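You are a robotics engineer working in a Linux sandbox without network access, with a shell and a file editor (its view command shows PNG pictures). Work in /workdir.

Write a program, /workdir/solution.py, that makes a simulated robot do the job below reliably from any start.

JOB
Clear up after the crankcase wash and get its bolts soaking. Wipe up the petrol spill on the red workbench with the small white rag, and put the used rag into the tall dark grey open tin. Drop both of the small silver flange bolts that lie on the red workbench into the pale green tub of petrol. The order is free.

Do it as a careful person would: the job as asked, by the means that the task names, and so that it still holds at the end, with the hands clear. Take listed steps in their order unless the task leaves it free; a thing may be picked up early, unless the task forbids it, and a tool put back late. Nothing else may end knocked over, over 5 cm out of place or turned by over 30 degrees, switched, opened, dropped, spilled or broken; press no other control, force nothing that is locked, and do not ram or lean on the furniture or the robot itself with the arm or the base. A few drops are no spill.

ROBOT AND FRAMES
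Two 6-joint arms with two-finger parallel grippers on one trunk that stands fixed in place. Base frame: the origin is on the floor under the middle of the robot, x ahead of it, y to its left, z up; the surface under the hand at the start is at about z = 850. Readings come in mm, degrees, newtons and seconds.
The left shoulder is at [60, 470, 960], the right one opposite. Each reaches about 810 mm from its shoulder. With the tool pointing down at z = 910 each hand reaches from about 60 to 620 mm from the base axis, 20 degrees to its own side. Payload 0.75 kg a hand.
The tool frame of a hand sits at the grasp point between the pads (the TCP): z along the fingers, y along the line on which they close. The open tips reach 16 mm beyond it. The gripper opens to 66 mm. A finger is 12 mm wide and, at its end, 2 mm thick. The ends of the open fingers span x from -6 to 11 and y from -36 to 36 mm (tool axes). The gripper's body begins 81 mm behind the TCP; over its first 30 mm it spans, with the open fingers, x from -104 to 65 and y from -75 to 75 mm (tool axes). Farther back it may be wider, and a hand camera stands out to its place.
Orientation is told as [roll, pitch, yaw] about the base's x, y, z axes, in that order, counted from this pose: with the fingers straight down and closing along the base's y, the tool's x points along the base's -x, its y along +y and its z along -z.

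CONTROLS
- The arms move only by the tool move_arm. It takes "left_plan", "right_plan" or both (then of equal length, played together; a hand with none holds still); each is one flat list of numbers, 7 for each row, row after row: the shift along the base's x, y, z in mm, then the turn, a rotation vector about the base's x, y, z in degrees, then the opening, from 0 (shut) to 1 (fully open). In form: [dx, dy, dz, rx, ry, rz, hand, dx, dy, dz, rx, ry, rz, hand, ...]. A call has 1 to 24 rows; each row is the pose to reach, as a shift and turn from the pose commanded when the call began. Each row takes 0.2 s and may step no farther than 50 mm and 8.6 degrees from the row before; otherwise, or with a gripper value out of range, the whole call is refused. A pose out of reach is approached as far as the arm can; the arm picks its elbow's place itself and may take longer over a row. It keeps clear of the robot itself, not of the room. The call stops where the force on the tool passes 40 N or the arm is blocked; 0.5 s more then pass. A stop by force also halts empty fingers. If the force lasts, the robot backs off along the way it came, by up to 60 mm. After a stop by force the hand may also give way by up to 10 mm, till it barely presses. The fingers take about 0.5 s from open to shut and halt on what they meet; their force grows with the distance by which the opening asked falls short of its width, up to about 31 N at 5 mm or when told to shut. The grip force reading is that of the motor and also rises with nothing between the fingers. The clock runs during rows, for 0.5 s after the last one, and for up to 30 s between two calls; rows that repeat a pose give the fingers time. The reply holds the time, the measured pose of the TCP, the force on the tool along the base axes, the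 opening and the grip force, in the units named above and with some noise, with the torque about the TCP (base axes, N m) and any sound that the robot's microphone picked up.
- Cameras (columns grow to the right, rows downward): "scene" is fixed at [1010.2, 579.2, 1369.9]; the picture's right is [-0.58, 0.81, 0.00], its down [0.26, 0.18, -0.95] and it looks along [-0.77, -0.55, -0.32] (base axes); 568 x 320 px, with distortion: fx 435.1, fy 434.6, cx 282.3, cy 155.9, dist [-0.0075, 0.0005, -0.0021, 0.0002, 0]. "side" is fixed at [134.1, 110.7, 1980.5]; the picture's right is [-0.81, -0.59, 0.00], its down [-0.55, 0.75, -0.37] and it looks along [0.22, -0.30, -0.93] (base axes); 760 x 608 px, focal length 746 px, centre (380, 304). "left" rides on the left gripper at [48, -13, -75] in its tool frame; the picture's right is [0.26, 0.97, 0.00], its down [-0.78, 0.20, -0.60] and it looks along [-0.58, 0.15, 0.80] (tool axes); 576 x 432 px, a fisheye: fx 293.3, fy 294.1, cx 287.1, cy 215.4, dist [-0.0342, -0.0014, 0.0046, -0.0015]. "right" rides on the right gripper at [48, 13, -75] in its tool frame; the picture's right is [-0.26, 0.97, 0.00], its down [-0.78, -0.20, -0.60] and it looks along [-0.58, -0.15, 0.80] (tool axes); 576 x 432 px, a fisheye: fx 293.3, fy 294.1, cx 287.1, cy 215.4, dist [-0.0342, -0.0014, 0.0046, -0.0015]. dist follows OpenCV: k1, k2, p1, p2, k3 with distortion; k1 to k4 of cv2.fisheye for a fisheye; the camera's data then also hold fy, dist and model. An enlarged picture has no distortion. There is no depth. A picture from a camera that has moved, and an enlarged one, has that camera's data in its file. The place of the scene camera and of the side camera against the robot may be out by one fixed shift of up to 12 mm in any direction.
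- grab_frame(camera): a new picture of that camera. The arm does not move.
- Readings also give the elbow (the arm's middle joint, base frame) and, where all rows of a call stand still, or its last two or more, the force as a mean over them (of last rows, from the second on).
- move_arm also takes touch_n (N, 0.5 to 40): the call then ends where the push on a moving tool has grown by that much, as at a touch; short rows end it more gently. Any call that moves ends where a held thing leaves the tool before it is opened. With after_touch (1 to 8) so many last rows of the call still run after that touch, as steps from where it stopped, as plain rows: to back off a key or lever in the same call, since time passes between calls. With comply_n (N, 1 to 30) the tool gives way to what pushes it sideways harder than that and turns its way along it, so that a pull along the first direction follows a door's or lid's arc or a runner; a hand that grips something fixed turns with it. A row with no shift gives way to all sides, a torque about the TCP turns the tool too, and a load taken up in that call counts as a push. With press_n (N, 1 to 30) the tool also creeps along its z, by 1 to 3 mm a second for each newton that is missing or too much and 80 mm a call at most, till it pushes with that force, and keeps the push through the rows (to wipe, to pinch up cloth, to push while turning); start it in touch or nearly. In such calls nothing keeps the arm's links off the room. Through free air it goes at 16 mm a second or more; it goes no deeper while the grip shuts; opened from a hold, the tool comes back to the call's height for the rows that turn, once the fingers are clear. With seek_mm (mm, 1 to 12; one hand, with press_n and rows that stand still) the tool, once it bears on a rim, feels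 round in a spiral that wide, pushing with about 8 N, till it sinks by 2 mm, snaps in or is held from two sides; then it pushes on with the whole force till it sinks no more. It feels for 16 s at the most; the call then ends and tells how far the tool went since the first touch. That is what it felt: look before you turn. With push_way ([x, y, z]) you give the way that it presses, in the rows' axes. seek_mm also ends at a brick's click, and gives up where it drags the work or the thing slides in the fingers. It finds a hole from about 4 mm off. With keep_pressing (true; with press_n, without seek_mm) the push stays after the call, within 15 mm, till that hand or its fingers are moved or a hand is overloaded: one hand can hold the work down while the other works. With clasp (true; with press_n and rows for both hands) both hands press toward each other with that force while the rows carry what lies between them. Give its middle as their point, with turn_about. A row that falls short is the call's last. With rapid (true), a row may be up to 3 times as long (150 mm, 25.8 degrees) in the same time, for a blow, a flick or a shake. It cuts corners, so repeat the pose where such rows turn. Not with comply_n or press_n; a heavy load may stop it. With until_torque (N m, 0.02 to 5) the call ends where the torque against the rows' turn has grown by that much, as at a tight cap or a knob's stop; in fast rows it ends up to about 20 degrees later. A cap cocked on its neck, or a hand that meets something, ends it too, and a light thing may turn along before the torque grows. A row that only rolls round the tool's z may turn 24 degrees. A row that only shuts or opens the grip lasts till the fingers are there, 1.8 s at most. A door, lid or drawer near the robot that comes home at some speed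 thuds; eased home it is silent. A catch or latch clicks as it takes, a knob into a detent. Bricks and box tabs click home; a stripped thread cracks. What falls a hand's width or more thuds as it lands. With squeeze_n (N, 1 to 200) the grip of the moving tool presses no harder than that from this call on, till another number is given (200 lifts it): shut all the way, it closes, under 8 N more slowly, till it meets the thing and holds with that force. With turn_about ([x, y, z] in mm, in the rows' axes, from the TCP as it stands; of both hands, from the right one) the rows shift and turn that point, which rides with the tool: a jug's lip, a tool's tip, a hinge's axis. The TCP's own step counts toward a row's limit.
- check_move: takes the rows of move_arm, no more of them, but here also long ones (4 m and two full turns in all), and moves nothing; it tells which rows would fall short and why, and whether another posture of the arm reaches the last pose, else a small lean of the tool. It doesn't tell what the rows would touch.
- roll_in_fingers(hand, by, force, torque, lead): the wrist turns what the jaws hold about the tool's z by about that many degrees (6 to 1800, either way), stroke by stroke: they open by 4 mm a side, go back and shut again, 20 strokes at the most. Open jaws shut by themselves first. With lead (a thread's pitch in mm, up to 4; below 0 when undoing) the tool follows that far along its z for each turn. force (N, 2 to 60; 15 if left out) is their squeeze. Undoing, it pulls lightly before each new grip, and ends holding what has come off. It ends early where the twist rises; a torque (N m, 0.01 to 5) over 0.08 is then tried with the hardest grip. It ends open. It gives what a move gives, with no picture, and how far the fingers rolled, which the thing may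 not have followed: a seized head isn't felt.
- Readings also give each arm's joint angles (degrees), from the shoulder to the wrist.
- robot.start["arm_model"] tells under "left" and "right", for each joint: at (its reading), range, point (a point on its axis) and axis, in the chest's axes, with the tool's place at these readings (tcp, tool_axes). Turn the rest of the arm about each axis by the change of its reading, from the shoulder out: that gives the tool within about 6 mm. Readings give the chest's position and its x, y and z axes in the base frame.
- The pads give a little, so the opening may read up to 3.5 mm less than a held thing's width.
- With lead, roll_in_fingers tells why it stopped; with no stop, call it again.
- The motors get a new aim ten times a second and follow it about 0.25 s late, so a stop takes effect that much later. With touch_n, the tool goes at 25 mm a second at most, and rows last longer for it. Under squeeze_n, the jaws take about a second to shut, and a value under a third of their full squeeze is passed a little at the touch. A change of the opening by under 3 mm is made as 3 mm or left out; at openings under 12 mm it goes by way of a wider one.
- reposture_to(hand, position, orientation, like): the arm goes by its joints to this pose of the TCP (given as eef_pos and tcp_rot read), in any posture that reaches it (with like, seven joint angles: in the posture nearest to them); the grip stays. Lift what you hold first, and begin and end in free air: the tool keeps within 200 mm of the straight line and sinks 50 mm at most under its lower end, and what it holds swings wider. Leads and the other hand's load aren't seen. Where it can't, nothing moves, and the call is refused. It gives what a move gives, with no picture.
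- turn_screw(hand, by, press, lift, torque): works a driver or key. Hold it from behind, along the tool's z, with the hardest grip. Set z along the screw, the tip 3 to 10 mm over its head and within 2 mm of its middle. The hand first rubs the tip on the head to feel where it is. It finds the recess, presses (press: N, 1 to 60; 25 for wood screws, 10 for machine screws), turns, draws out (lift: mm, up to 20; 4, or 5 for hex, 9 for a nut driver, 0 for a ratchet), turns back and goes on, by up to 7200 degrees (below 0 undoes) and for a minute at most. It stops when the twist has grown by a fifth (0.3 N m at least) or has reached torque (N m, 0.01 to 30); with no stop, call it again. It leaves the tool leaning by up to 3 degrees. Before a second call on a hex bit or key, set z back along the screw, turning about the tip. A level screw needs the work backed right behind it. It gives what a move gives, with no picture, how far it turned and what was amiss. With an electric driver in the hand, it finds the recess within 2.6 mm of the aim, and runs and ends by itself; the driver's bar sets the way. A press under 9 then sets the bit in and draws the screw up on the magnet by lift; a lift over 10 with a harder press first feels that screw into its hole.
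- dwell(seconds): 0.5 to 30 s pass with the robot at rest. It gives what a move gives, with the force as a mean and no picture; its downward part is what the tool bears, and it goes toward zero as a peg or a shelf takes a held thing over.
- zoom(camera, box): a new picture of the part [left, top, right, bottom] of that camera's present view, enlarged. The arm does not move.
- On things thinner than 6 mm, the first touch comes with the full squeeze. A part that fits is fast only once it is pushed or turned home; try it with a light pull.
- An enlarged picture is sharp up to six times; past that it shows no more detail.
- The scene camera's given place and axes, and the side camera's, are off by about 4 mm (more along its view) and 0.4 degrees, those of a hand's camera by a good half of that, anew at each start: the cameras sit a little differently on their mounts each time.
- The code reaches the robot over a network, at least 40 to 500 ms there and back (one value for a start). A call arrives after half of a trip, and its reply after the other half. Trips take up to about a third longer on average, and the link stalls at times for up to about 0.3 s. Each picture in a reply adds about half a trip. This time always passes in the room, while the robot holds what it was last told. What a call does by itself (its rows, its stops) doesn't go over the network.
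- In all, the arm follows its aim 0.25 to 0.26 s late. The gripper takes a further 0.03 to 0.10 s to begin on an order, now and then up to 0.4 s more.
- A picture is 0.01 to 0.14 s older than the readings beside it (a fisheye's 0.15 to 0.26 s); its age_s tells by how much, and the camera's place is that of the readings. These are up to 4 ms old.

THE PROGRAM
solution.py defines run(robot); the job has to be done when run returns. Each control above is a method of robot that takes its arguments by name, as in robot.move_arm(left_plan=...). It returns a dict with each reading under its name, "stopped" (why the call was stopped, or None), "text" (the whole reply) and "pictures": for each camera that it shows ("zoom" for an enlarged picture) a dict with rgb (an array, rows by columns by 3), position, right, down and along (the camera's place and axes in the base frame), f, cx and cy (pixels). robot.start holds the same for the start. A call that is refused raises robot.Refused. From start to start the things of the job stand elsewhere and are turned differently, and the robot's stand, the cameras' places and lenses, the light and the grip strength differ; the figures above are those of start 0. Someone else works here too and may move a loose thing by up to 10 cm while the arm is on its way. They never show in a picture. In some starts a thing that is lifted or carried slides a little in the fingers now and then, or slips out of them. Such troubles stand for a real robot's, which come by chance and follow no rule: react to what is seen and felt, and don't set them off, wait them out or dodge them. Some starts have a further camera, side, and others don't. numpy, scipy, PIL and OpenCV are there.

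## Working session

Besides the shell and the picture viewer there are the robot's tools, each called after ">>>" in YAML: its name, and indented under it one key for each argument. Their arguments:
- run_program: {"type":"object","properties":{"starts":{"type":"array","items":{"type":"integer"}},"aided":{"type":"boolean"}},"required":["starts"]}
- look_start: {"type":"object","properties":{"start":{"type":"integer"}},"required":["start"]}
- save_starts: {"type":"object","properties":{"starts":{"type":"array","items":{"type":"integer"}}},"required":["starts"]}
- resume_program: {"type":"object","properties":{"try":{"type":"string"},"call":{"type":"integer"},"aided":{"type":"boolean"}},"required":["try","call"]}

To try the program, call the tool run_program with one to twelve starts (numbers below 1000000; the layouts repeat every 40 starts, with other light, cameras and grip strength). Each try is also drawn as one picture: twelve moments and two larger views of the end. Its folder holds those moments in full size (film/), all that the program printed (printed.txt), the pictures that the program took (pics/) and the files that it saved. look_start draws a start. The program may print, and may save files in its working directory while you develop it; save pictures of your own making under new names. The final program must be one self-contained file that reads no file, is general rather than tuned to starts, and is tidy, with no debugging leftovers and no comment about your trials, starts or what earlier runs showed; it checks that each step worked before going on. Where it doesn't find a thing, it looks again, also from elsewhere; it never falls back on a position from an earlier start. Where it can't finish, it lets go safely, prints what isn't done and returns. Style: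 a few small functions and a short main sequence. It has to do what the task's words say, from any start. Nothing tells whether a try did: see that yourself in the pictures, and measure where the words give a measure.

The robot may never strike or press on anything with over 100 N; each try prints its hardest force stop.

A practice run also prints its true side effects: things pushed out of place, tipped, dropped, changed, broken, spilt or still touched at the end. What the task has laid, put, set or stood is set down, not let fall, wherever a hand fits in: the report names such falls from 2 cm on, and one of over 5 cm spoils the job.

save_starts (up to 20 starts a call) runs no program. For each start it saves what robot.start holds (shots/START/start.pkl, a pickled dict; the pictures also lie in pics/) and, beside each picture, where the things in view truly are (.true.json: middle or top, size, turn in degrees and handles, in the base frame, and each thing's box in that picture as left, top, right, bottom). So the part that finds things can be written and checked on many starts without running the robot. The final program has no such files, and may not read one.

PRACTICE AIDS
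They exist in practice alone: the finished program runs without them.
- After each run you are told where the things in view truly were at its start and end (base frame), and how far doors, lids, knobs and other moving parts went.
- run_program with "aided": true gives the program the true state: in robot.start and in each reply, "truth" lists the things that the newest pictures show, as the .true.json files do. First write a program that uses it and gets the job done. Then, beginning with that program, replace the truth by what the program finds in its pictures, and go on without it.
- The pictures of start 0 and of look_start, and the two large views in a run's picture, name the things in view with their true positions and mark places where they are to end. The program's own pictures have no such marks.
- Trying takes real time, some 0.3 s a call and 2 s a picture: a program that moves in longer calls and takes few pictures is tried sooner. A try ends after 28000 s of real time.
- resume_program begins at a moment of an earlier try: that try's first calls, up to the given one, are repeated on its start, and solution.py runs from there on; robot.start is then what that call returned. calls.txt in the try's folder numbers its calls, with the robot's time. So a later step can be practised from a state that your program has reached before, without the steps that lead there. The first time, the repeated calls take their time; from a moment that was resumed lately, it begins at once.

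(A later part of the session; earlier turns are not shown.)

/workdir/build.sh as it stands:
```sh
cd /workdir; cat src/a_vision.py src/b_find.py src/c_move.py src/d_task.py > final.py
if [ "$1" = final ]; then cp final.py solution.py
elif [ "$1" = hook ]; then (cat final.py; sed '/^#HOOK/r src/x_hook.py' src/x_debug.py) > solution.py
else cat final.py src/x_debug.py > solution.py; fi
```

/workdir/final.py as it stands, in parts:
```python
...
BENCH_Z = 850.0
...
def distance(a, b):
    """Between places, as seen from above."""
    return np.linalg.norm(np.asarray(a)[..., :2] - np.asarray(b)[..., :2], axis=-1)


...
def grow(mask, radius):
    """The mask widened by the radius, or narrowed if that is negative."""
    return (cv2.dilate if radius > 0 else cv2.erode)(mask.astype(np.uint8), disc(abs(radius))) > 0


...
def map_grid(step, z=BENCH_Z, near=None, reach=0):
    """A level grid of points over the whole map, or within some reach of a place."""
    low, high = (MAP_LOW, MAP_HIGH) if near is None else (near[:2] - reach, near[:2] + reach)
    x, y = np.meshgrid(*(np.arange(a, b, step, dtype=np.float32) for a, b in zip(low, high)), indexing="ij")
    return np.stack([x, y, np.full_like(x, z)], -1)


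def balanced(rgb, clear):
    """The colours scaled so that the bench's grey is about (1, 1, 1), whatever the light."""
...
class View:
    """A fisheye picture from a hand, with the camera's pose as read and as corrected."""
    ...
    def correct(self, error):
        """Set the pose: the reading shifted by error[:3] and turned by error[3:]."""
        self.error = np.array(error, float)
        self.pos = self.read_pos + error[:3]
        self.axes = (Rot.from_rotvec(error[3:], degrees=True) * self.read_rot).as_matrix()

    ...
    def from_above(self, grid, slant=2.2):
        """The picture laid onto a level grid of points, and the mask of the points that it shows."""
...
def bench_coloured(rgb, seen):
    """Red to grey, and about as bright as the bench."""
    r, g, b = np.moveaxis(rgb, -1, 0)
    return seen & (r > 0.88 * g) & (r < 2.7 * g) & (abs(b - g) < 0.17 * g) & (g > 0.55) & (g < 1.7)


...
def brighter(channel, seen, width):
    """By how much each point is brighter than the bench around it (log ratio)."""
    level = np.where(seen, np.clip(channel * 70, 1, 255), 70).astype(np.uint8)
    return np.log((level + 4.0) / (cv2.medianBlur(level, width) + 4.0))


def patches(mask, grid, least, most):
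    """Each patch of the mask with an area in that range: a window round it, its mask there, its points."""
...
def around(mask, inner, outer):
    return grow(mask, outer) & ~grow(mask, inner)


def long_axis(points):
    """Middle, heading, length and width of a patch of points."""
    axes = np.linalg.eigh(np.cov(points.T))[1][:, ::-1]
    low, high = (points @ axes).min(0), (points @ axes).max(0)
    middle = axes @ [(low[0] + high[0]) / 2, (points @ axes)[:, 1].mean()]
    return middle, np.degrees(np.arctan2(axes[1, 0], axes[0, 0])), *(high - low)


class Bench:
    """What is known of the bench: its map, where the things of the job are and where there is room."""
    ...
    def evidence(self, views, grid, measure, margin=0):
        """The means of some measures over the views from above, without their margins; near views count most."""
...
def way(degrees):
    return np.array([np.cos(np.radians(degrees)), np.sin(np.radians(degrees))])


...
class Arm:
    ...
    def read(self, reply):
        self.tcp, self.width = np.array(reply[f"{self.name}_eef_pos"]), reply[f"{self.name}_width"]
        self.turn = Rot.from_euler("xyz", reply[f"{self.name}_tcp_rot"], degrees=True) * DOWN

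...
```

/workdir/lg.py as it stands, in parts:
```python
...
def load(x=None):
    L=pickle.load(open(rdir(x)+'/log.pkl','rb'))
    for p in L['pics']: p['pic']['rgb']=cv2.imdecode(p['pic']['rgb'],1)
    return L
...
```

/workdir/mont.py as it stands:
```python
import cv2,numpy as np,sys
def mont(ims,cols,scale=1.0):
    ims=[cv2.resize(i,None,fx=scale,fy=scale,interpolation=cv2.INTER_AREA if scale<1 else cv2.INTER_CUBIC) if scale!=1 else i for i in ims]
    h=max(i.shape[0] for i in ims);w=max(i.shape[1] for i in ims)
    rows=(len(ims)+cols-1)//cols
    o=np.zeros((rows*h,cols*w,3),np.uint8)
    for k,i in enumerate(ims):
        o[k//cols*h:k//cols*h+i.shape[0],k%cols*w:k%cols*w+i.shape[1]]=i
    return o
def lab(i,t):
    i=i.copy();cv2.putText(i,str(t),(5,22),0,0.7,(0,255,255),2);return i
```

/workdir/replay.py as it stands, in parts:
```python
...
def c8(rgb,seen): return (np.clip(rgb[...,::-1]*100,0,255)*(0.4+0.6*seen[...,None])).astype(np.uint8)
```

View /workdir/v/b.jpg

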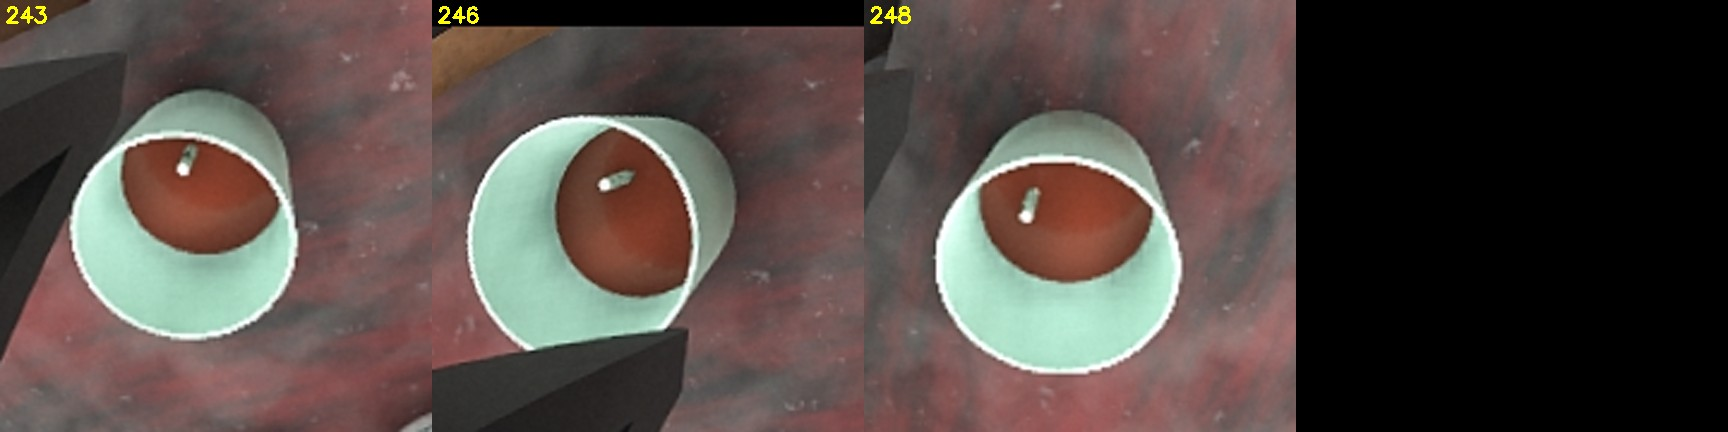

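```bash
cd /workdir && cat t49.py; python3 t49.py 36; cat src/x_drop.py; cat t50.py; python3 t50.py 2>&1 | tail -40; cat probe.sh src/x_probe.py src/x_debug.py
```

```text
import glob,re,ast,pickle,sys
import numpy as np
exec(open('final.py').read())
rows=[]
g=lambda x,k:np.array(ast.literal_eval(re.search(k+r' (\[.*?\])',x).group(1)),float)
for f in sorted(glob.glob('runs/*/log.txt')):
    if int(f[5:8])<int(sys.argv[1]): continue
    try: P=pickle.load(open(f[:-3]+'pkl','rb'))['pics']
    except Exception: continue
    if not P or not P[-1].get('truth'): continue
    L=open(f).read().split('\n');last=None
    T=lambda i:{t['name']:t for t in P[i]['truth'] if 'bolt' in t['name']}
    for i,l in enumerate(L):
        m=re.match(r'   look (\d+)',l)
        if m: last=int(m.group(1))
        if l.startswith('== END pinch') and 'take_bolt' in L[i+1]:
            mv=[x for x in L[max(i-8,0):i] if re.match(r'\d+ t',x)];grip=g(mv[-2],'at');gl=last;w=float(re.search(r'w (\S+)',mv[-1]).group(1))
        if l.strip()=='== END deliver' and P[last]['load']=='bolt':
            mv=[x for x in L[max(i-12,0):i] if re.match(r'\d+ t',x)];rel=g(mv[-2],'at')
            held=[t for t in T(last).values() if t['centre'][2]>930]
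            if not held or held[0]['name'] not in T(gl): continue
            b=held[0];b0=T(gl)[b['name']];h=np.r_[-way(b0['yaw']),0]
            h2=(turn_of(rel)*turn_of(grip).inv()).apply(h)
            hl=(turn_of(P[last]['pose'])*turn_of(grip).inv()).apply(h)
            off=(P[last]['pose'][:3]-b['centre'])@hl
            fin=None
            for j in range(last+1,len(P)):
                if b['name'] in T(j): fin=T(j)[b['name']]['centre'][2];break
            for x in L[i-8:i+1]:
                if 'TRUTH moved '+b['name'] in x: fin=ast.literal_eval(x[x.rindex('['):])[2]
            ax=turn_of(rel).as_matrix()
            rows.append((f[5:-8],b['name'][:3],w,int(rel[2]),round(np.degrees(np.arcsin(h2[2]))),round(np.degrees(np.arcsin(abs(ax[2,1])))),round(off),int(np.hypot(*rel[3:5])),fin))
print('run name width z headup roll off lean fin')
for r in sorted(rows,key=lambda r:r[4]): print(*r,'<<<' if r[-1] and r[-1]>868 else '')
run name width z headup roll off lean fin
036_start1025 sho 4.1 934 -35 0 -2 35 857 
036_start1000 med 4.6 938 -1 1 0 36 860 
036_start1007 med 8.1 942 -1 1 -1 36 860 
036_start1019 sho 4.1 928 -1 0 -1 1 858 
036_start1022 sho 4.3 937 -1 1 0 31 857 
036_start1022 med 4.2 925 -1 1 1 25 860 
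036_start1025 med 4.1 948 -1 0 -4 36 860 
036_start1039 med 8.6 935 -1 1 2 31 857 
036_start1000 sho 4.1 924 0 0 3 30 858 
036_start1007 sho 4.1 915 0 0 -3 5 860 
036_start1013 med 4.0 928 0 0 -1 35 857 
036_start1013 sho 4.0 915 0 0 2 10 857 
036_start1019 med 4.1 936 0 1 1 40 858 
036_start1030 sho 9.9 928 0 1 1 30 860 
036_start1030 med 4.6 940 0 1 4 35 857 
036_start1033 sho 8.7 931 0 0 -2 35 860 
036_start1038 med 4.1 933 0 0 1 35 857 
036_start1038 sho 4.1 925 0 1 4 30 860 
036_start1039 sho 4.0 926 0 0 0 30 872.0 <<<
036_start1031 sho 4.2 933 1 0 0 34 860 
036_start1032 sho 4.2 925 1 0 10 20 860 
036_start1032 med 4.2 943 1 0 3 36 860 
036_start1033 med 4.1 915 1 1 -7 14 860 
036_start1031 med 4.2 934 2 0 -1 45 858 
def _exp(robot):
    job=Job(robot);bench,arms=job.bench,job.arms
    survey(bench,arms)
    room=lambda b:min(bench.gaps(np.r_[b[0],BENCH_Z][None])[0][0],b[0][0]-bench.front+30)
    b=max(bench.bolts[:2],key=room);spot=b[0].copy();spot[0]=max(spot[0],bench.front+80)
    arm=min(arms,key=lambda a:distance(a.shoulder,spot))
    name=min((n for n in robot.truth if 'bolt' in n),key=lambda n:distance(robot.truth[n],b[0]))
    shift=b[0]-robot.truth[name][:2]
    rng=np.random.default_rng(int(abs(spot[1]*100)))
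    def state():
        return next((t for t in robot.last.get('truth',[]) if t['name']==name),None)
    place,heading=b[:2];out=open('drops.txt','w')
    for n in range(36):
      try:
        pose,_,opening=plan_bolt_grip(arm,place,heading)
        if pose is None: break
        arm.hover(pose,40,opening);v=arm.look();t0=state()
        seen=[m for m,_,_ in bench.find_bolts([v],map_grid(1.0,BENCH_Z+5,place,70)) if distance(m,place)<14]
        if seen: pose[:2]=seen[0]
        pinch(arm,pose,opening,4,'bolt');w=arm.width
        sign=np.sign(-way(t0['yaw'])@way(pose[5]))
        up=rng.choice([-30,-13,0,13,30]);h=rng.choice([40,60,80]);op=26.
        yaw=float(arm.azimuth(spot))+rng.uniform(-20,20)
        goal=np.r_[spot,BENCH_Z+h,(arm.grip_pitch-sign*up)*way(yaw),yaw]
        if arm.strain(goal[None],26)[0]>12: goal[3:5]=arm.grip_pitch*way(yaw)
        arm.follow([at_height(goal,BENCH_Z+95)]);arm.look();arm.follow([goal],step=15);t1=state();rel=arm.pose
        hd=(turn_of(rel)*turn_of(pose).inv()).apply(np.r_[-way(t0['yaw']),0])
        arm.let_go();arm.follow([arm.pose],hold=3);arm.look();t2=state()
        if t2 is None: break
        d=np.array(t2['centre'][:2])-t1['centre'][:2];hh=hd[:2]/np.linalg.norm(hd[:2])
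        print(name[:3],w,round(np.degrees(np.arcsin(hd[2]))),round(t1['centre'][2]-856),round(d@hh),round(d[1]*hh[0]-d[0]*hh[1]),round((t2['yaw']-t1['yaw']+180)%360-180),t2['centre'][2],round((rel[:2]-shift-t1['centre'][:2])@hh),file=out,flush=True)
        place,heading=np.array(t2['centre'][:2])+shift,t2['yaw']
        if t2['centre'][2]>866:
            arm.opening=0.;u=way(arm.azimuth(place))
            arm.go(np.r_[place-30*u,879,0,0,arm.azimuth(place)]);arm.follow([np.r_[place+10*u,879,0,0,arm.azimuth(place)]],step=8);arm.lift(80);arm.opening=60.;arm.follow([arm.pose]);arm.look();t2=state()
            place,heading=np.array(t2['centre'][:2])+shift,t2['yaw']
        PICS.clear()
      except Upset as e:
        print('#',e,file=out,flush=True);arm.load=None;arm.opening=60.;arm.lift(90);arm.look();t2=state()
        if t2 is None: break
        place,heading=np.array(t2['centre'][:2])+shift,t2['yaw']
_run=_exp
import glob,sys,numpy as np
R=[]
for f in sorted(glob.glob('runs/%s_*/drops.txt'%sys.argv[1])):
    for l in open(f):
        if l[0]!='#': R.append([l.split()[0]=='med']+[float(x) for x in l.split()[1:]])
R=np.array(R);print(len(R),'cols: med w up h along across dyaw z off')
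for r in R[R[:,7]>866]: print('UP',r)
for lo,hi in((-50,-20),(-20,-6),(-6,6),(6,20),(20,50)):
    for a,b in((0,45),(45,65),(65,100)):
        m=R[(R[:,2]>=lo)&(R[:,2]<hi)&(R[:,3]>=a)&(R[:,3]<b)]
        if len(m): print((lo,hi),(a,b),len(m),'up',(m[:,7]>866).sum(),'along',np.round(np.percentile(m[:,4],[10,50,90])),'across',np.median(abs(m[:,5])),'flip',(abs(m[:,6])>100).sum(),'dyaw',np.median(abs(m[:,6])))
print('widths',np.round(np.percentile(R[:,1],[0,10,50,90,100]),1),'off',np.percentile(R[:,8],[0,10,50,90,100]))
Traceback (most recent call last):
  File "/workdir/t50.py", line 3, in <module>
    for f in sorted(glob.glob('runs/%s_*/drops.txt'%sys.argv[1])):
                                                    ~~~~~~~~^^^
IndexError: list index out of range
cd /workdir; bash build.sh; cat src/x_probe.py >> solution.py
Job.wipe_spill=Job.bin_rag=Job.review=lambda s:None
_f=Arm.follow
def _g(arm,poses,**k):
    if len(poses) and distance(poses[-1],arm.bench.tub.centre if arm.bench.tub.centre is not None else [0,0])<15 and poses[-1][2]<1000: say('      plan',[rnd(p) for p in poses],'strain',rnd(arm.strain(np.array(poses),20)))
    _f(arm,poses,**k)
Arm.follow=_g


# ---- development logging (not part of the final program)
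import pickle, time, traceback
TXT=open('log.txt','w'); PICS=[]; STATE={}; T0=time.time()
def say(*a): print(*a,file=TXT,flush=True)
def rnd(x,n=0): return np.round(np.array(x,float),n).tolist() if n else np.round(np.array(x,float)).astype(int).tolist()
class Spy:
    def __init__(s,r): s.r=r;s.start=r.start;s.Refused=r.Refused;s.last=None;s.truth={};s.n=0
    def __getattr__(s,k):
        def f(**kw):
            o=getattr(s.r,k)(**kw);s.last=o;s.n+=1
            if k=='move_arm':
                s.move=o
                if 'sound' in o['text'].lower() or 'heard' in o['text'].lower(): say('      SOUND',[l for l in o['text'].split('\n') if 'sound' in l.lower() or 'heard' in l.lower()])
            for t in o.get('truth',[]) or []:
                c=np.array(t['centre'])
                if t['name'] in s.truth and np.linalg.norm(c-s.truth[t['name']])>8 and c[2]<(865 if 'bolt' in t['name'] else 855 if 'rag' in t['name'] else 2000): say('      TRUTH moved',t['name'],rnd(s.truth[t['name']]),rnd(c))
                s.truth[t['name']]=c
            return o
        return f
def wrap(owner,name,after):
    g=getattr(owner,name) if not isinstance(owner,dict) else owner[name]
    def f(*a,**k):
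        try: r=g(*a,**k)
        except Upset as e:
            after(e,*a,**k);raise
        after(r,*a,**k);return r
    if isinstance(owner,dict): owner[name]=f
    else: setattr(owner,name,f)
def _follow(r,arm,poses,**k):
    o=arm.robot.move;p=arm.pose
    say(f"{arm.robot.n} t{o['t']:.0f}/{time.time()-T0:.0f} {arm.name[0]} {len(poses)} at",rnd(p),'err',rnd(p-poses[-1]),'F',rnd(o[arm.name+'_force']),'w',arm.width,o[arm.name+'_finger_force'],'P' if 'press_n' in k else '',r or '')
def _look(v,arm,**k):
    pic=dict(arm.robot.last['pictures'][arm.name]);PICS.append(dict(pic=pic,error=v.error,clear=np.packbits(v.clear),pose=arm.pose,hand=arm.name,load=arm.load,truth=arm.robot.last.get('truth')));v.id=len(PICS)-1
    say(f'   look {v.id}',v.fitted,rnd(v.error,1),'true',rnd(arm.pose,1))
def _update(r,b,views):
    say('   SURVEY',[v.id for v in views],'tin',b.tin.centre,'tub',b.tub.centre,'rag',None if b.rag is None else (rnd(b.rag.mean(0)),len(b.rag)*4),'spill',None if b.spill is None else (rnd(b.spill.mean(0)),len(b.spill)*4),'front',b.front)
    for v in views: PICS[v.id]['error']=v.error
    STATE.setdefault('surveys',[]).append([v.id for v in views]);STATE['bench']={k:v for k,v in b.__dict__.items() if k in('joint','spill','others','front')}
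wrap(Arm,'follow',_follow);wrap(Arm,'look',_look);wrap(Bench,'update',_update)
wrap(Bench,'find_bolts',lambda r,*a:say('   bolts',[(rnd(b[0],1),round(b[1]),round(float(b[2]),2)) for b in r]))
wrap(Bench,'still_wet',lambda r,*a:say('   wet',len(r[0]),round(r[1],2),rnd(r[0].mean(0)) if len(r[0]) else ''))
wrap(Container,'likeness',lambda r,c,*a:say('   like',c.name,round(float(r.max()),2)))
wrap(Container,'find',lambda r,c,*a,**k:say('   find',c.name,r,c.centre))
for _n in('survey','take_bolt','take_rag','pinch','rub','deliver','set_down'):
    wrap(globals(),_n,lambda r,*a,_n=_n,**k:say('== END',_n,r if isinstance(r,(Upset,bool)) else ''))
#HOOK
_run=run
def run(robot):
    t=time.time()
    try: _run(Spy(robot))
    except Exception: say(traceback.format_exc());print(traceback.format_exc()[-600:])
    finally:
        for p in PICS:
            if p['pic']['rgb'].ndim==3: p['pic']['rgb']=cv2.imencode('.png',p['pic']['rgb'])[1]
        pickle.dump(dict(pics=PICS,**STATE),open('log.pkl','wb'));say('real',round(time.time()-t),'cpu',round(time.process_time()))
```

```bash
cd /workdir && python3 t50.py 034; python3 t49.py 1 | awk '{print}' | awk 'NR>1{b=($5<-20)?"a<-20":($5<-6)?"b-20..-6":($5<=5)?"c level":($5<20)?"d 6..20":"e>20"; n[b]++; if($NF=="<<<")u[b]++} END{for(k in n)print k,n[k],u[k]+0}' | sort
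```

```text
215 cols: med w up h along across dyaw z off
UP [  0.    4.4 -12.   62.   -8.    0.   81.  868.   -1. ]
UP [  0.    4.4 -13.   61.  -17.   -1.    4.  868.   -2. ]
UP [  1.    4.7 -14.   70.  -11.    1.  -94.  870.    0. ]
UP [  0.    4.6 -12.   67.   -9.    0.   81.  868.    0. ]
UP [  0.    9.9   0.   98.    0.    0.    9.  868.    0. ]
UP [  0.    4.6 -14.   74.  -19.   -2.  -87.  868.   -1. ]
UP [  1.    4.6 -13.   84.  -15.    1.   54.  870.    0. ]
UP [  1.    9.9   0.  100.    0.    0.   -1.  870.    9. ]
UP [  1.    4.6 -13.   60.   -8.    2.   39.  870.    1. ]
UP [   1.     4.6  -31.    85.   -29.    41.  -101.   870.    -3. ]
UP [  0.    4.6 -15.   70.  -11.    1.  150.  868.   -5. ]
UP [  0.    4.4 -14.   66.    2.   -7.  168.  868.   -2. ]
(-50, -20) (0, 45) 2 up 0 along [-34. -32. -30.] across 3.0 flip 0 dyaw 8.5
(-50, -20) (45, 65) 9 up 0 along [-50. -40. -30.] across 4.0 flip 0 dyaw 14.0
(-50, -20) (65, 100) 22 up 1 along [-68. -57. -34.] across 6.5 flip 2 dyaw 8.5
(-20, -6) (0, 45) 4 up 0 along [-17. -16. -13.] across 0.5 flip 0 dyaw 0.0
(-20, -6) (45, 65) 11 up 3 along [-22. -11.  -8.] across 4.0 flip 1 dyaw 5.0
(-20, -6) (65, 100) 20 up 6 along [-19.  -9.   2.] across 3.0 flip 13 dyaw 133.5
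(-6, 6) (0, 45) 2 up 0 along [-2. -1. -0.] across 7.5 flip 0 dyaw 12.0
(-6, 6) (45, 65) 28 up 0 along [-24.  -6.  -1.] across 3.5 flip 1 dyaw 3.0
(-6, 6) (65, 100) 38 up 1 along [-17.  -4.   0.] across 1.0 flip 2 dyaw 1.5
(6, 20) (0, 45) 5 up 0 along [-9. -3. 10.] across 6.0 flip 0 dyaw 10.0
(6, 20) (45, 65) 24 up 0 along [-15. -10.  -5.] across 1.0 flip 1 dyaw 3.5
(6, 20) (65, 100) 20 up 0 along [-23.  -6.   8.] across 2.5 flip 4 dyaw 8.5
(20, 50) (0, 45) 5 up 0 along [-3.  2. 13.] across 6.0 flip 0 dyaw 3.0
(20, 50) (45, 65) 5 up 0 along [-5. 11. 27.] across 10.0 flip 0 dyaw 19.0
(20, 50) (65, 100) 17 up 0 along [-10.   3.  29.] across 16.0 flip 3 dyaw 19.0
widths [ 4.   4.4  4.6  4.8 11.5] off [-8. -3. -1.  2. 14.]
a<-20 16 1
b-20..-6 24 5
c level 75 4
d 6..20 19 0
e>20 16 2
```

```bash
cd /workdir && cat > t56.py <<'EOF'
"""collect close looks at bolts with truth -> heads.pkl"""
import glob,pickle,sys
from mont import *
from replay import mount,tool
exec(open('final.py').read())
out=[]
for f in sorted(glob.glob('runs/*/log.pkl')):
    if int(f[5:8]) in (34,) or int(f[5:8])<14: continue
    try: D=pickle.load(open(f,'rb'));P=D['pics']
    except Exception: continue
    if not P or not P[-1].get('truth'): continue
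    b=Bench()
    for p in P:
        if p['load'] or p['pose'][2]>950 or not p.get('truth'): continue
        T=[t for t in p['truth'] if 'bolt' in t['name'] and distance(t['centre'],p['pose'])<20 and t['centre'][2]<862]
        if not T: continue
        pic=dict(p['pic']);pic['rgb']=cv2.imdecode(pic['rgb'],1)
        v=View(pic,[]);v.clear=np.unpackbits(p['clear'])[:432*576].reshape(432,576)>0;v.rgb=balanced(pic['rgb'],v.clear);v.correct(p['error'])
        t=T[0];g=map_grid(1.0,BENCH_Z+5,np.array(t['centre'],float),70)
        shine,bare=b.evidence([v],g,lambda rgb,seen:[np.clip(brighter(rgb[...,1],seen,25),0,0.6),bench_coloured(rgb,seen)])
        rgb,seen=v.from_above(g)
        out.append(dict(run=f[5:-8],name=t['name'],yaw=t['yaw'],h=p['pose'][2]-850,g=g,shine=shine,bare=bare,rgb=rgb,seen=seen,cam=v.pos))
pickle.dump(out,open('heads.pkl','wb'));print(len(out))
ims=[]
for o in out[::max(len(out)//48,1)][:48]:
    M=cv2.getRotationMatrix2D((70,70),90-o['yaw'],1)
    ims.append(np.vstack([cv2.warpAffine(x,M,(140,140))[52:88,35:105] for x in (c8(o['rgb'],o['seen']) if 0 else (np.clip(o['rgb'][...,::-1]*100,0,255)).astype(np.uint8),cv2.cvtColor((o['shine']*400).astype(np.uint8),8))]))
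cv2.imwrite('v/b.jpg',mont(ims,12,1.9),[1,90])
EOF
python3 t56.py
```

```text
189
```

View /workdir/v/b.jpg

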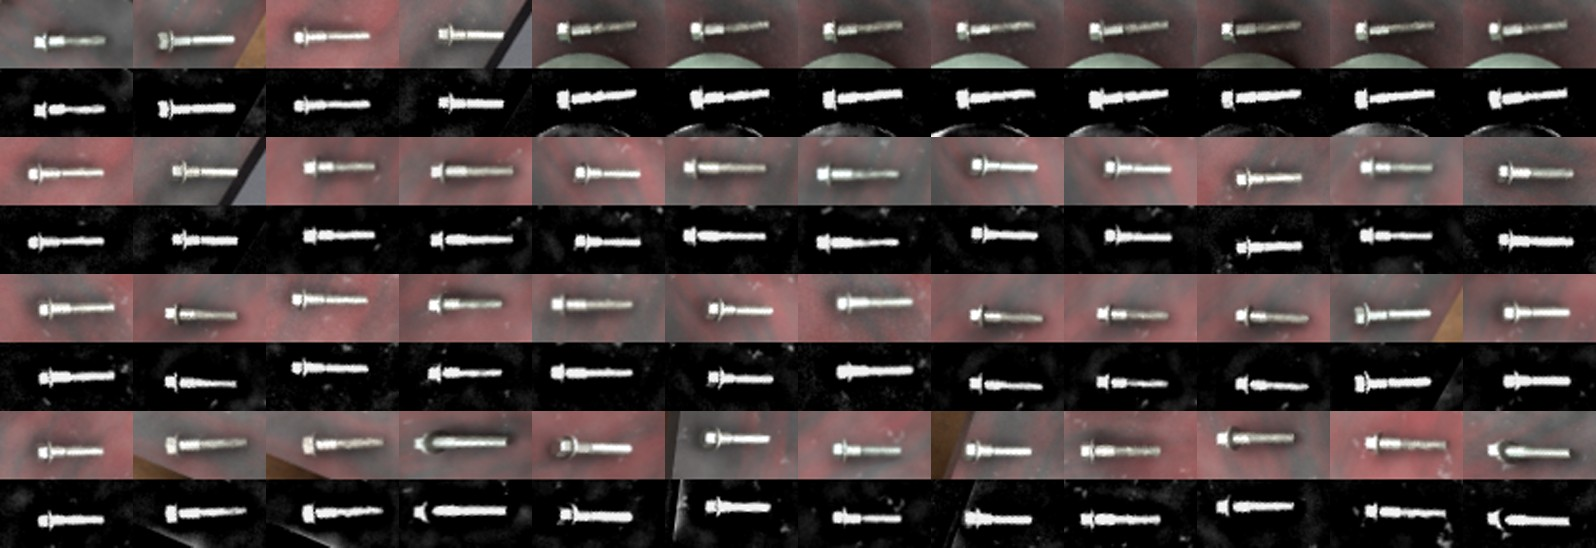

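```bash
cd /workdir && cat > t57.py <<'EOF'
import pickle
exec(open('final.py').read())
O=pickle.load(open('heads.pkl','rb'));R=[]
for o in O:
    g,shine,bare=o['g'],o['shine'],o['bare'];found=[]
    for limit in (0.12,0.2,0.3):
        for window,mask,points in patches(grow(grow(shine>limit,2),-2),g,90,520):
            middle,heading,length,width=long_axis(points);ring=around(mask,3,12)
            contrast=np.percentile(shine[window][mask],75)-4*shine[window][ring].mean()
            if 26<length<50 and width<17 and distance(middle,g[70,70])<18: found.append((contrast-0.01*abs(length-39),middle,heading,points))
    if not found: continue
    _,m,h,p=max(found,key=lambda x:x[0]);a=(p-m)@way(h);c=(p-m)@way(h+90);s=np.sign(-way(o['yaw'])@way(h))
    R.append((o['run'],o['h'],s*a.mean(),s*(a*c*c).sum()/(c*c).sum(),s*(np.ptp(c[a>0])-np.ptp(c[a<0]))))
A=np.array([r[1:] for r in R]);print(len(A))
for lo,hi in((0,62),(62,200)):
    B=A[(A[:,0]>=lo)&(A[:,0]<hi)];print(lo,len(B))
    for k in (1,2,3): print('  ',k,np.percentile(B[:,k],[0,2,5,10,50,90]).round(1),(B[:,k]<=0).sum())
for r in R:
    if r[3]<2: print(r[0],np.round(r[1:],1))
EOF
python3 t57.py
```

```text
187
0 93
   1 [0.3 0.6 1.1 1.5 2.3 3.5] 0
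   2 [-5.1  1.4  4.3  5.4  8.  10. ] 2
   3 [-4.6  0.8  2.6  3.5  4.8  6.5] 2
62 94
   1 [0.9 0.9 1.4 1.7 2.6 3.7] 0
   2 [-2.2  3.3  4.9  5.5  8.1 10.8] 1
   3 [-1.8  1.4  2.7  3.   4.6  6. ] 2
018_start28 [84.5  2.2  0.9 -1. ]
033_start71649 [74.2  0.9 -2.2 -1.8]
033_start71649 [42.5  0.4 -5.1 -1.9]
036_start1033 [41.1  1.3 -3.1 -4.6]
```

```bash
cd /workdir
cp -r src src_v20 && sed -i 's/for n in range(36)/for n in range(60)/; s/up=rng.choice(\[-30,-13,0,13,30\]);h=rng.choice(\[40,60,80\])/up=(0,12)[n%2];h=rng.uniform(62,86)/' src/x_drop.py && grep -n "up=" src/x_drop.py && bash build.sh && cat src/x_drop.py >> solution.py && python3 -c "import ast;ast.parse(open('solution.py').read())"
```

```text
22:        up=(0,12)[n%2];h=rng.uniform(62,86);op=26.
```

>>> run_program:
  starts: [14,22,25,28,30,39,6,13]
  aided: true

```text
start 14: the program ran to its end; ended at 1330 s after 906 calls; force stops 0; side effects: none; picture: runs/039_start14/film.png
truly, at the start (base frame, mm): white rag middle [640.0, 181.0, 850.0], its own corners [[701.0, 137.0, 851.0], [677.0, 218.0, 850.0], [598.0, 215.0, 850.0], [579.0, 159.0, 850.0]], 100% lying open; waste petrol tin middle [463.0, -5.0, 925.0], turned 100.0 degrees; short flange bolt middle [482.0, 231.0, 857.0], turned -54.0 degrees; pale green tub middle [369.0, 328.0, 893.0], turned -51.0 degrees; medium flange bolt middle [263.0, 169.0, 856.0], turned 29.0 degrees; degreaser spray trigger middle [570.0, 423.0, 1075.0], turned to -0.0 degrees (shut 0.0, open 20.0); air valve middle [512.0, -201.0, 976.0], turned to 0.0 degrees (shut 0.0, open 90.0); chrome collar middle [560.0, 320.0, 860.0], turned 90.0 degrees
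truly, at the end (base frame, mm): white rag middle [640.0, 181.0, 850.0], its own corners [[701.0, 137.0, 851.0], [677.0, 218.0, 850.0], [598.0, 215.0, 850.0], [579.0, 159.0, 850.0]], 100% lying open; waste petrol tin middle [463.0, -5.0, 925.0], turned 100.0 degrees; short flange bolt middle [487.0, 222.0, 853.0], turned 17.0 degrees; pale green tub middle [369.0, 328.0, 893.0], turned -51.0 degrees; medium flange bolt middle [263.0, 169.0, 856.0], turned 29.0 degrees; chrome collar middle [560.0, 320.0, 860.0], turned 90.0 degrees; degreaser spray middle [570.0, 460.0, 985.0], turned 90.0 degrees; degreaser spray trigger middle [570.0, 423.0, 1075.0], turned to -0.0 degrees (shut 0.0, open 20.0); valve cover middle [735.0, 206.0, 865.0], turned 100.0 degrees; magneto cover middle [665.0, 11.0, 870.0], turned 95.0 degrees; pink tyre lever middle [823.0, 94.0, 856.0], turned 98.0 degrees; tee-handle wrench middle [865.0, 135.0, 857.0], turned 103.0 degrees; air valve middle [512.0, -201.0, 976.0], turned to 0.0 degrees (shut 0.0, open 90.0); measuring jug middle [580.0, 610.0, 922.0], turned -70.0 degrees; clutch push rod middle [850.0, 65.0, 855.0], turned 98.0 degrees; wire brush middle [840.0, 500.0, 870.0], turned 180.0 degrees
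truly, parts that move: degreaser spray trigger turns from 0 (shut) to 20 (open) degrees: -0 at the start, -0 to -0 on the way, -0 at the end; air valve turns from 0 (shut) to 90 (open) degrees: 0 at the start, 0 to 0 on the way, 0 at the end

start 22: the program ran to its end; ended at 1658 s after 908 calls; force stops 1, the hardest at 40 N; side effects: none; picture: runs/039_start22/film.png
truly, at the start (base frame, mm): white rag middle [690.0, -169.0, 850.0], its own corners [[751.0, -212.0, 851.0], [727.0, -132.0, 850.0], [648.0, -135.0, 850.0], [630.0, -190.0, 850.0]], 100% lying open; waste petrol tin middle [535.0, -341.0, 925.0], turned -83.0 degrees; short flange bolt middle [339.0, -186.0, 857.0], turned -137.0 degrees; pale green tub middle [391.0, 33.0, 893.0], turned -54.0 degrees; medium flange bolt middle [438.0, -113.0, 856.0], turned -163.0 degrees; lid middle [620.0, 420.0, 1065.0], turned 90.0 degrees; motor oil bottle middle [620.0, 420.0, 961.0], turned 90.0 degrees; air valve middle [562.0, -551.0, 976.0], turned to 0.0 degrees (shut 0.0, open 90.0)
truly, at the end (base frame, mm): white rag middle [690.0, -169.0, 850.0], its own corners [[751.0, -212.0, 851.0], [727.0, -132.0, 850.0], [648.0, -135.0, 850.0], [630.0, -190.0, 850.0]], 100% lying open; waste petrol tin middle [535.0, -341.0, 925.0], turned -83.0 degrees; short flange bolt middle [339.0, -186.0, 857.0], turned -137.0 degrees; pale green tub middle [391.0, 33.0, 893.0], turned -54.0 degrees; medium flange bolt middle [450.0, -107.0, 856.0], turned 50.0 degrees; chrome collar middle [610.0, -30.0, 860.0], turned 90.0 degrees; degreaser spray middle [620.0, 110.0, 985.0], turned 90.0 degrees; degreaser spray trigger middle [620.0, 74.0, 1075.0], turned to -0.0 degrees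 (shut 0.0, open 20.0); lid middle [620.0, 420.0, 1065.0], turned 90.0 degrees; valve cover middle [785.0, -143.0, 865.0], turned 100.0 degrees; magneto cover middle [716.0, -338.0, 870.0], turned 95.0 degrees; motor oil bottle middle [620.0, 420.0, 961.0], turned 90.0 degrees; measuring jug middle [630.0, 260.0, 922.0], turned -70.0 degrees
truly, parts that move: air valve turns from 0 (shut) to 90 (open) degrees: 0 at the start, 0 to 0 on the way, 0 at the end; degreaser spray trigger turns from 0 (shut) to 20 (open) degrees: -0 at the start, -0 to -0 on the way, -0 at the end

start 25: the program ran to its end; ended at 1568 s after 902 calls; force stops 0; side effects: none; picture: runs/039_start25/film.png
truly, at the start (base frame, mm): white rag middle [640.0, -119.0, 850.0], its own corners [[701.0, -163.0, 851.0], [677.0, -82.0, 850.0], [598.0, -85.0, 850.0], [579.0, -141.0, 850.0]], 100% lying open; waste petrol tin middle [452.0, -301.0, 925.0], turned 24.0 degrees; short flange bolt middle [350.0, -163.0, 857.0], turned 38.0 degrees; pale green tub middle [433.0, 58.0, 893.0], turned -44.0 degrees; medium flange bolt middle [295.0, -183.0, 856.0], turned -39.0 degrees; lid middle [570.0, 470.0, 1065.0], turned 90.0 degrees; motor oil bottle middle [570.0, 470.0, 961.0], turned 90.0 degrees; measuring jug middle [580.0, 310.0, 922.0], turned -70.0 degrees; air valve middle [512.0, -501.0, 976.0], turned to 0.0 degrees (shut 0.0, open 90.0)
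truly, at the end (base frame, mm): white rag middle [640.0, -119.0, 850.0], its own corners [[701.0, -163.0, 851.0], [677.0, -82.0, 850.0], [598.0, -85.0, 850.0], [579.0, -141.0, 850.0]], 100% lying open; waste petrol tin middle [452.0, -301.0, 925.0], turned 24.0 degrees; short flange bolt middle [346.0, -186.0, 856.0], turned -167.0 degrees; pale green tub middle [433.0, 58.0, 893.0], turned -44.0 degrees; medium flange bolt middle [292.0, -186.0, 856.0], turned -44.0 degrees; lid middle [570.0, 470.0, 1065.0], turned 90.0 degrees; chrome collar middle [560.0, 20.0, 860.0], turned 90.0 degrees; motor oil bottle middle [570.0, 470.0, 961.0], turned 90.0 degrees; magneto cover middle [665.0, -289.0, 870.0], turned 95.0 degrees; air valve middle [512.0, -501.0, 976.0], turned to 0.0 degrees (shut 0.0, open 90.0); degreaser spray trigger middle [570.0, 123.0, 1075.0], turned to -0.0 degrees (shut 0.0, open 20.0); measuring jug middle [580.0, 310.0, 922.0], turned -70.0 degrees; degreaser spray middle [570.0, 160.0, 985.0], turned 90.0 degrees; valve cover middle [735.0, -94.0, 865.0], turned 100.0 degrees
truly, parts that move: air valve turns from 0 (shut) to 90 (open) degrees: 0 at the start, 0 to 0 on the way, 0 at the end; degreaser spray trigger turns from 0 (shut) to 20 (open) degrees: -0 at the start, -0 to -0 on the way, -0 at the end

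start 28: the program ran to its end; ended at 1457 s after 896 calls; force stops 0; side effects: none; picture: runs/039_start28/film.png
truly, at the start (base frame, mm): white rag middle [690.0, 231.0, 850.0], its own corners [[751.0, 187.0, 851.0], [727.0, 268.0, 850.0], [648.0, 265.0, 850.0], [629.0, 209.0, 850.0]], 100% lying open; waste petrol tin middle [498.0, -97.0, 925.0], turned -111.0 degrees; short flange bolt middle [365.0, 255.0, 857.0], turned -162.0 degrees; pale green tub middle [412.0, 429.0, 893.0], turned -111.0 degrees; medium flange bolt middle [411.0, 126.0, 856.0], turned -142.0 degrees; degreaser spray trigger middle [620.0, 473.0, 1075.0], turned to -0.0 degrees (shut 0.0, open 20.0)
truly, at the end (base frame, mm): white rag middle [690.0, 231.0, 850.0], its own corners [[751.0, 187.0, 851.0], [727.0, 268.0, 850.0], [648.0, 265.0, 850.0], [629.0, 209.0, 850.0]], 100% lying open; waste petrol tin middle [498.0, -97.0, 925.0], turned -111.0 degrees; short flange bolt middle [365.0, 255.0, 857.0], turned -162.0 degrees; pale green tub middle [412.0, 429.0, 893.0], turned -111.0 degrees; medium flange bolt middle [406.0, 132.0, 854.0], turned 125.0 degrees; air valve middle [562.0, -151.0, 976.0], turned to 0.0 degrees (shut 0.0, open 90.0); chrome collar middle [610.0, 370.0, 860.0], turned 90.0 degrees; magneto cover middle [715.0, 61.0, 870.0], turned 95.0 degrees; valve cover middle [785.0, 256.0, 865.0], turned 100.0 degrees; degreaser spray trigger middle [620.0, 473.0, 1075.0], turned to -0.0 degrees (shut 0.0, open 20.0); degreaser spray middle [620.0, 510.0, 985.0], turned 90.0 degrees
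truly, parts that move: degreaser spray trigger turns from 0 (shut) to 20 (open) degrees: -0 at the start, -0 to -0 on the way, -0 at the end; air valve turns from 0 (shut) to 90 (open) degrees: 0 at the start, 0 to 0 on the way, 0 at the end

start 30: the program ran to its end; ended at 1542 s after 877 calls; force stops 0; side effects: waste tin was pushed out of place; picture: runs/039_start30/film.png
truly, at the start (base frame, mm): white rag middle [690.0, -169.0, 850.0], its own corners [[751.0, -213.0, 851.0], [727.0, -132.0, 850.0], [648.0, -135.0, 850.0], [629.0, -191.0, 850.0]], 100% lying open; waste petrol tin middle [520.0, -334.0, 925.0], turned 4.0 degrees; short flange bolt middle [382.0, -171.0, 857.0], turned 29.0 degrees; pale green tub middle [499.0, -22.0, 893.0], turned -39.0 degrees; medium flange bolt middle [310.0, -86.0, 856.0], turned -67.0 degrees; lid middle [620.0, 420.0, 1065.0], turned 90.0 degrees; motor oil bottle middle [620.0, 420.0, 961.0], turned 90.0 degrees; air valve middle [562.0, -551.0, 976.0], turned to 0.0 degrees (shut 0.0, open 90.0)
truly, at the end (base frame, mm): white rag middle [690.0, -169.0, 850.0], its own corners [[751.0, -213.0, 851.0], [727.0, -132.0, 850.0], [648.0, -135.0, 850.0], [629.0, -191.0, 850.0]], 100% lying open; waste petrol tin middle [572.0, -367.0, 925.0], turned 14.0 degrees; short flange bolt middle [390.0, -166.0, 856.0], turned 48.0 degrees; pale green tub middle [499.0, -22.0, 893.0], turned -39.0 degrees; medium flange bolt middle [306.0, -101.0, 854.0], turned -17.0 degrees; chrome collar middle [610.0, -30.0, 860.0], turned 90.0 degrees; lid middle [620.0, 420.0, 1065.0], turned 90.0 degrees; degreaser spray trigger middle [620.0, 73.0, 1075.0], turned to -0.0 degrees (shut 0.0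, open 20.0); degreaser spray middle [620.0, 110.0, 985.0], turned 90.0 degrees; magneto cover middle [715.0, -339.0, 870.0], turned 95.0 degrees; motor oil bottle middle [620.0, 420.0, 961.0], turned 90.0 degrees; valve cover middle [785.0, -144.0, 865.0], turned 100.0 degrees; air valve middle [562.0, -551.0, 976.0], turned to 0.0 degrees (shut 0.0, open 90.0)
truly, parts that move: air valve turns from 0 (shut) to 90 (open) degrees: 0 at the start, 0 to 0 on the way, 0 at the end; degreaser spray trigger turns from 0 (shut) to 20 (open) degrees: -0 at the start, -0 to -0 on the way, -0 at the end

start 39: the program ran to its end; ended at 1402 s after 878 calls; force stops 0; side effects: none; picture: runs/039_start39/film.png
truly, at the start (base frame, mm): white rag middle [640.0, -169.0, 850.0], its own corners [[701.0, -213.0, 851.0], [677.0, -132.0, 850.0], [598.0, -135.0, 850.0], [579.0, -191.0, 850.0]], 100% lying open; waste petrol tin middle [480.0, -395.0, 925.0], turned 1.0 degrees; short flange bolt middle [335.0, -176.0, 857.0], turned 22.0 degrees; pale green tub middle [404.0, 19.0, 893.0], turned 137.0 degrees; medium flange bolt middle [295.0, -98.0, 856.0], turned -60.0 degrees; lid middle [570.0, 420.0, 1065.0], turned 90.0 degrees; motor oil bottle middle [570.0, 420.0, 961.0], turned 90.0 degrees; air valve middle [512.0, -551.0, 976.0], turned to 0.0 degrees (shut 0.0, open 90.0); measuring jug middle [580.0, 260.0, 922.0], turned -70.0 degrees
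truly, at the end (base frame, mm): white rag middle [640.0, -169.0, 850.0], its own corners [[701.0, -213.0, 851.0], [677.0, -132.0, 850.0], [598.0, -135.0, 850.0], [579.0, -191.0, 850.0]], 100% lying open; waste petrol tin middle [480.0, -395.0, 925.0], turned 1.0 degrees; short flange bolt middle [337.0, -197.0, 854.0], turned 159.0 degrees; pale green tub middle [404.0, 19.0, 893.0], turned 137.0 degrees; medium flange bolt middle [344.0, -243.0, 853.0], turned 120.0 degrees; chrome collar middle [560.0, -30.0, 860.0], turned 90.0 degrees; lid middle [570.0, 420.0, 1065.0], turned 90.0 degrees; motor oil bottle middle [570.0, 420.0, 961.0], turned 90.0 degrees; degreaser spray trigger middle [570.0, 73.0, 1075.0], turned to -0.0 degrees (shut 0.0, open 20.0); degreaser spray middle [570.0, 110.0, 985.0], turned 90.0 degrees; magneto cover middle [665.0, -339.0, 870.0], turned 95.0 degrees; valve cover middle [735.0, -144.0, 865.0], turned 100.0 degrees; air valve middle [512.0, -551.0, 976.0], turned to 0.0 degrees (shut 0.0, open 90.0); measuring jug middle [580.0, 260.0, 922.0], turned -70.0 degrees
truly, parts that move: air valve turns from 0 (shut) to 90 (open) degrees: 0 at the start, 0 to 0 on the way, 0 at the end; degreaser spray trigger turns from 0 (shut) to 20 (open) degrees: -0 at the start, -0 to -0 on the way, -0 at the end

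start 6: the program ran to its end; ended at 1739 s after 895 calls; force stops 0; side effects: none; picture: runs/039_start6/film.png
truly, at the start (base frame, mm): white rag middle [640.0, 181.0, 850.0], its own corners [[701.0, 137.0, 851.0], [677.0, 218.0, 850.0], [598.0, 215.0, 850.0], [579.0, 159.0, 850.0]], 100% lying open; waste petrol tin middle [412.0, -11.0, 925.0], turned 36.0 degrees; short flange bolt middle [257.0, 271.0, 857.0], turned 20.0 degrees; pale green tub middle [400.0, 390.0, 893.0], turned -105.0 degrees; medium flange bolt middle [305.0, 117.0, 856.0], turned -90.0 degrees; degreaser spray trigger middle [570.0, 423.0, 1075.0], turned to -0.0 degrees (shut 0.0, open 20.0); air valve middle [512.0, -201.0, 976.0], turned to 0.0 degrees (shut 0.0, open 90.0); degreaser spray middle [570.0, 460.0, 985.0], turned 90.0 degrees; chrome collar middle [560.0, 320.0, 860.0], turned 90.0 degrees
truly, at the end (base frame, mm): white rag middle [640.0, 181.0, 850.0], its own corners [[701.0, 137.0, 851.0], [677.0, 218.0, 850.0], [598.0, 215.0, 850.0], [579.0, 159.0, 850.0]], 100% lying open; waste petrol tin middle [436.0, 10.0, 925.0], turned 53.0 degrees; short flange bolt middle [257.0, 271.0, 857.0], turned 20.0 degrees; pale green tub middle [400.0, 390.0, 893.0], turned -105.0 degrees; medium flange bolt middle [331.0, 132.0, 853.0], turned 135.0 degrees; chrome collar middle [560.0, 320.0, 860.0], turned 90.0 degrees; magneto cover middle [665.0, 11.0, 870.0], turned 95.0 degrees; air valve middle [512.0, -201.0, 976.0], turned to 0.0 degrees (shut 0.0, open 90.0); degreaser spray trigger middle [570.0, 423.0, 1075.0], turned to -0.0 degrees (shut 0.0, open 20.0); degreaser spray middle [570.0, 460.0, 985.0], turned 90.0 degrees; valve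 cover middle [735.0, 206.0, 865.0], turned 100.0 degrees
truly, parts that move: degreaser spray trigger turns from 0 (shut) to 20 (open) degrees: -0 at the start, -0 to -0 on the way, -0 at the end; air valve turns from 0 (shut) to 90 (open) degrees: 0 at the start, 0 to 0 on the way, 0 at the end

start 13: the program ran to its end; ended at 1072 s after 687 calls; force stops 0; side effects: case bolt on the floor; picture: runs/039_start13/film.png
truly, at the start (base frame, mm): white rag middle [640.0, -119.0, 850.0], its own corners [[701.0, -163.0, 851.0], [677.0, -82.0, 850.0], [598.0, -85.0, 850.0], [579.0, -141.0, 850.0]], 100% lying open; waste petrol tin middle [420.0, -396.0, 925.0], turned 94.0 degrees; short flange bolt middle [272.0, -41.0, 857.0], turned -115.0 degrees; pale green tub middle [344.0, 70.0, 893.0], turned 143.0 degrees; medium flange bolt middle [310.0, -188.0, 856.0], turned 141.0 degrees; lid middle [570.0, 470.0, 1065.0], turned 90.0 degrees; motor oil bottle middle [570.0, 470.0, 961.0], turned 90.0 degrees; measuring jug middle [580.0, 310.0, 922.0], turned -70.0 degrees; air valve middle [512.0, -501.0, 976.0], turned to 0.0 degrees (shut 0.0, open 90.0)
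truly, at the end (base frame, mm): white rag middle [640.0, -119.0, 850.0], its own corners [[701.0, -163.0, 851.0], [677.0, -82.0, 850.0], [598.0, -85.0, 850.0], [579.0, -141.0, 850.0]], 100% lying open; waste petrol tin middle [420.0, -396.0, 925.0], turned 94.0 degrees; short flange bolt middle [272.0, -41.0, 857.0], turned -115.0 degrees; pale green tub middle [344.0, 70.0, 893.0], turned 143.0 degrees; medium flange bolt middle [246.0, -128.0, 4.0], turned 4.0 degrees; lid middle [570.0, 470.0, 1065.0], turned 90.0 degrees; motor oil bottle middle [570.0, 470.0, 961.0], turned 90.0 degrees; chrome collar middle [560.0, 20.0, 860.0], turned 90.0 degrees; measuring jug middle [580.0, 310.0, 922.0], turned -70.0 degrees; degreaser spray trigger middle [570.0, 123.0, 1075.0], turned to -0.0 degrees (shut 0.0, open 20.0); degreaser spray middle [570.0, 160.0, 985.0], turned 90.0 degrees
truly, parts that move: air valve turns from 0 (shut) to 90 (open) degrees: 0 at the start, 0 to 0 on the way, 0 at the end; degreaser spray trigger turns from 0 (shut) to 20 (open) degrees: -0 at the start, -0 to -0 on the way, -0 at the end
```

```bash
cd /workdir && cp solution_038.py solution.py; python3 t50.py 039; grep -h '#' runs/039_*/drops.txt | cut -c1-70 | sort | uniq -c; grep -n "TRUTH moved waste" runs/039_start{30,6}/log.txt | head
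```

```text
427 cols: med w up h along across dyaw z off
UP [  1.    4.7 -14.   92.  -14.    1.  148.  870.    2. ]
UP [   0.     4.6   12.    66.    30.   127.  -123.   868.    -1. ]
(-20, -6) (65, 100) 2 up 1 along [-28. -22. -16.] across 16.5 flip 1 dyaw 112.5
(-6, 6) (45, 65) 6 up 0 along [-16.  -2.   4.] across 26.0 flip 2 dyaw 61.0
(-6, 6) (65, 100) 230 up 0 along [-34.  -5.  -1.] across 6.0 flip 24 dyaw 7.0
(6, 20) (45, 65) 4 up 0 along [-8. -7. -5.] across 2.5 flip 0 dyaw 4.5
(6, 20) (65, 100) 185 up 1 along [-25.  -7.   1.] across 3.0 flip 28 dyaw 8.0
widths [ 4.   4.4  4.5  4.7 39.9] off [-4. -2.  0.  3.  5.]
     52 # the fingers missed the bolt
      1 # the right arm was stopped: stopped in row 2 (right hand): the force 
runs/039_start30/log.txt:577:      TRUTH moved waste petrol tin [520, -334, 925] [540, -365, 925]
runs/039_start30/log.txt:580:      TRUTH moved waste petrol tin [542, -365, 925] [572, -366, 925]
runs/039_start6/log.txt:119:      TRUTH moved waste petrol tin [412, -11, 925] [436, 7, 925]
```

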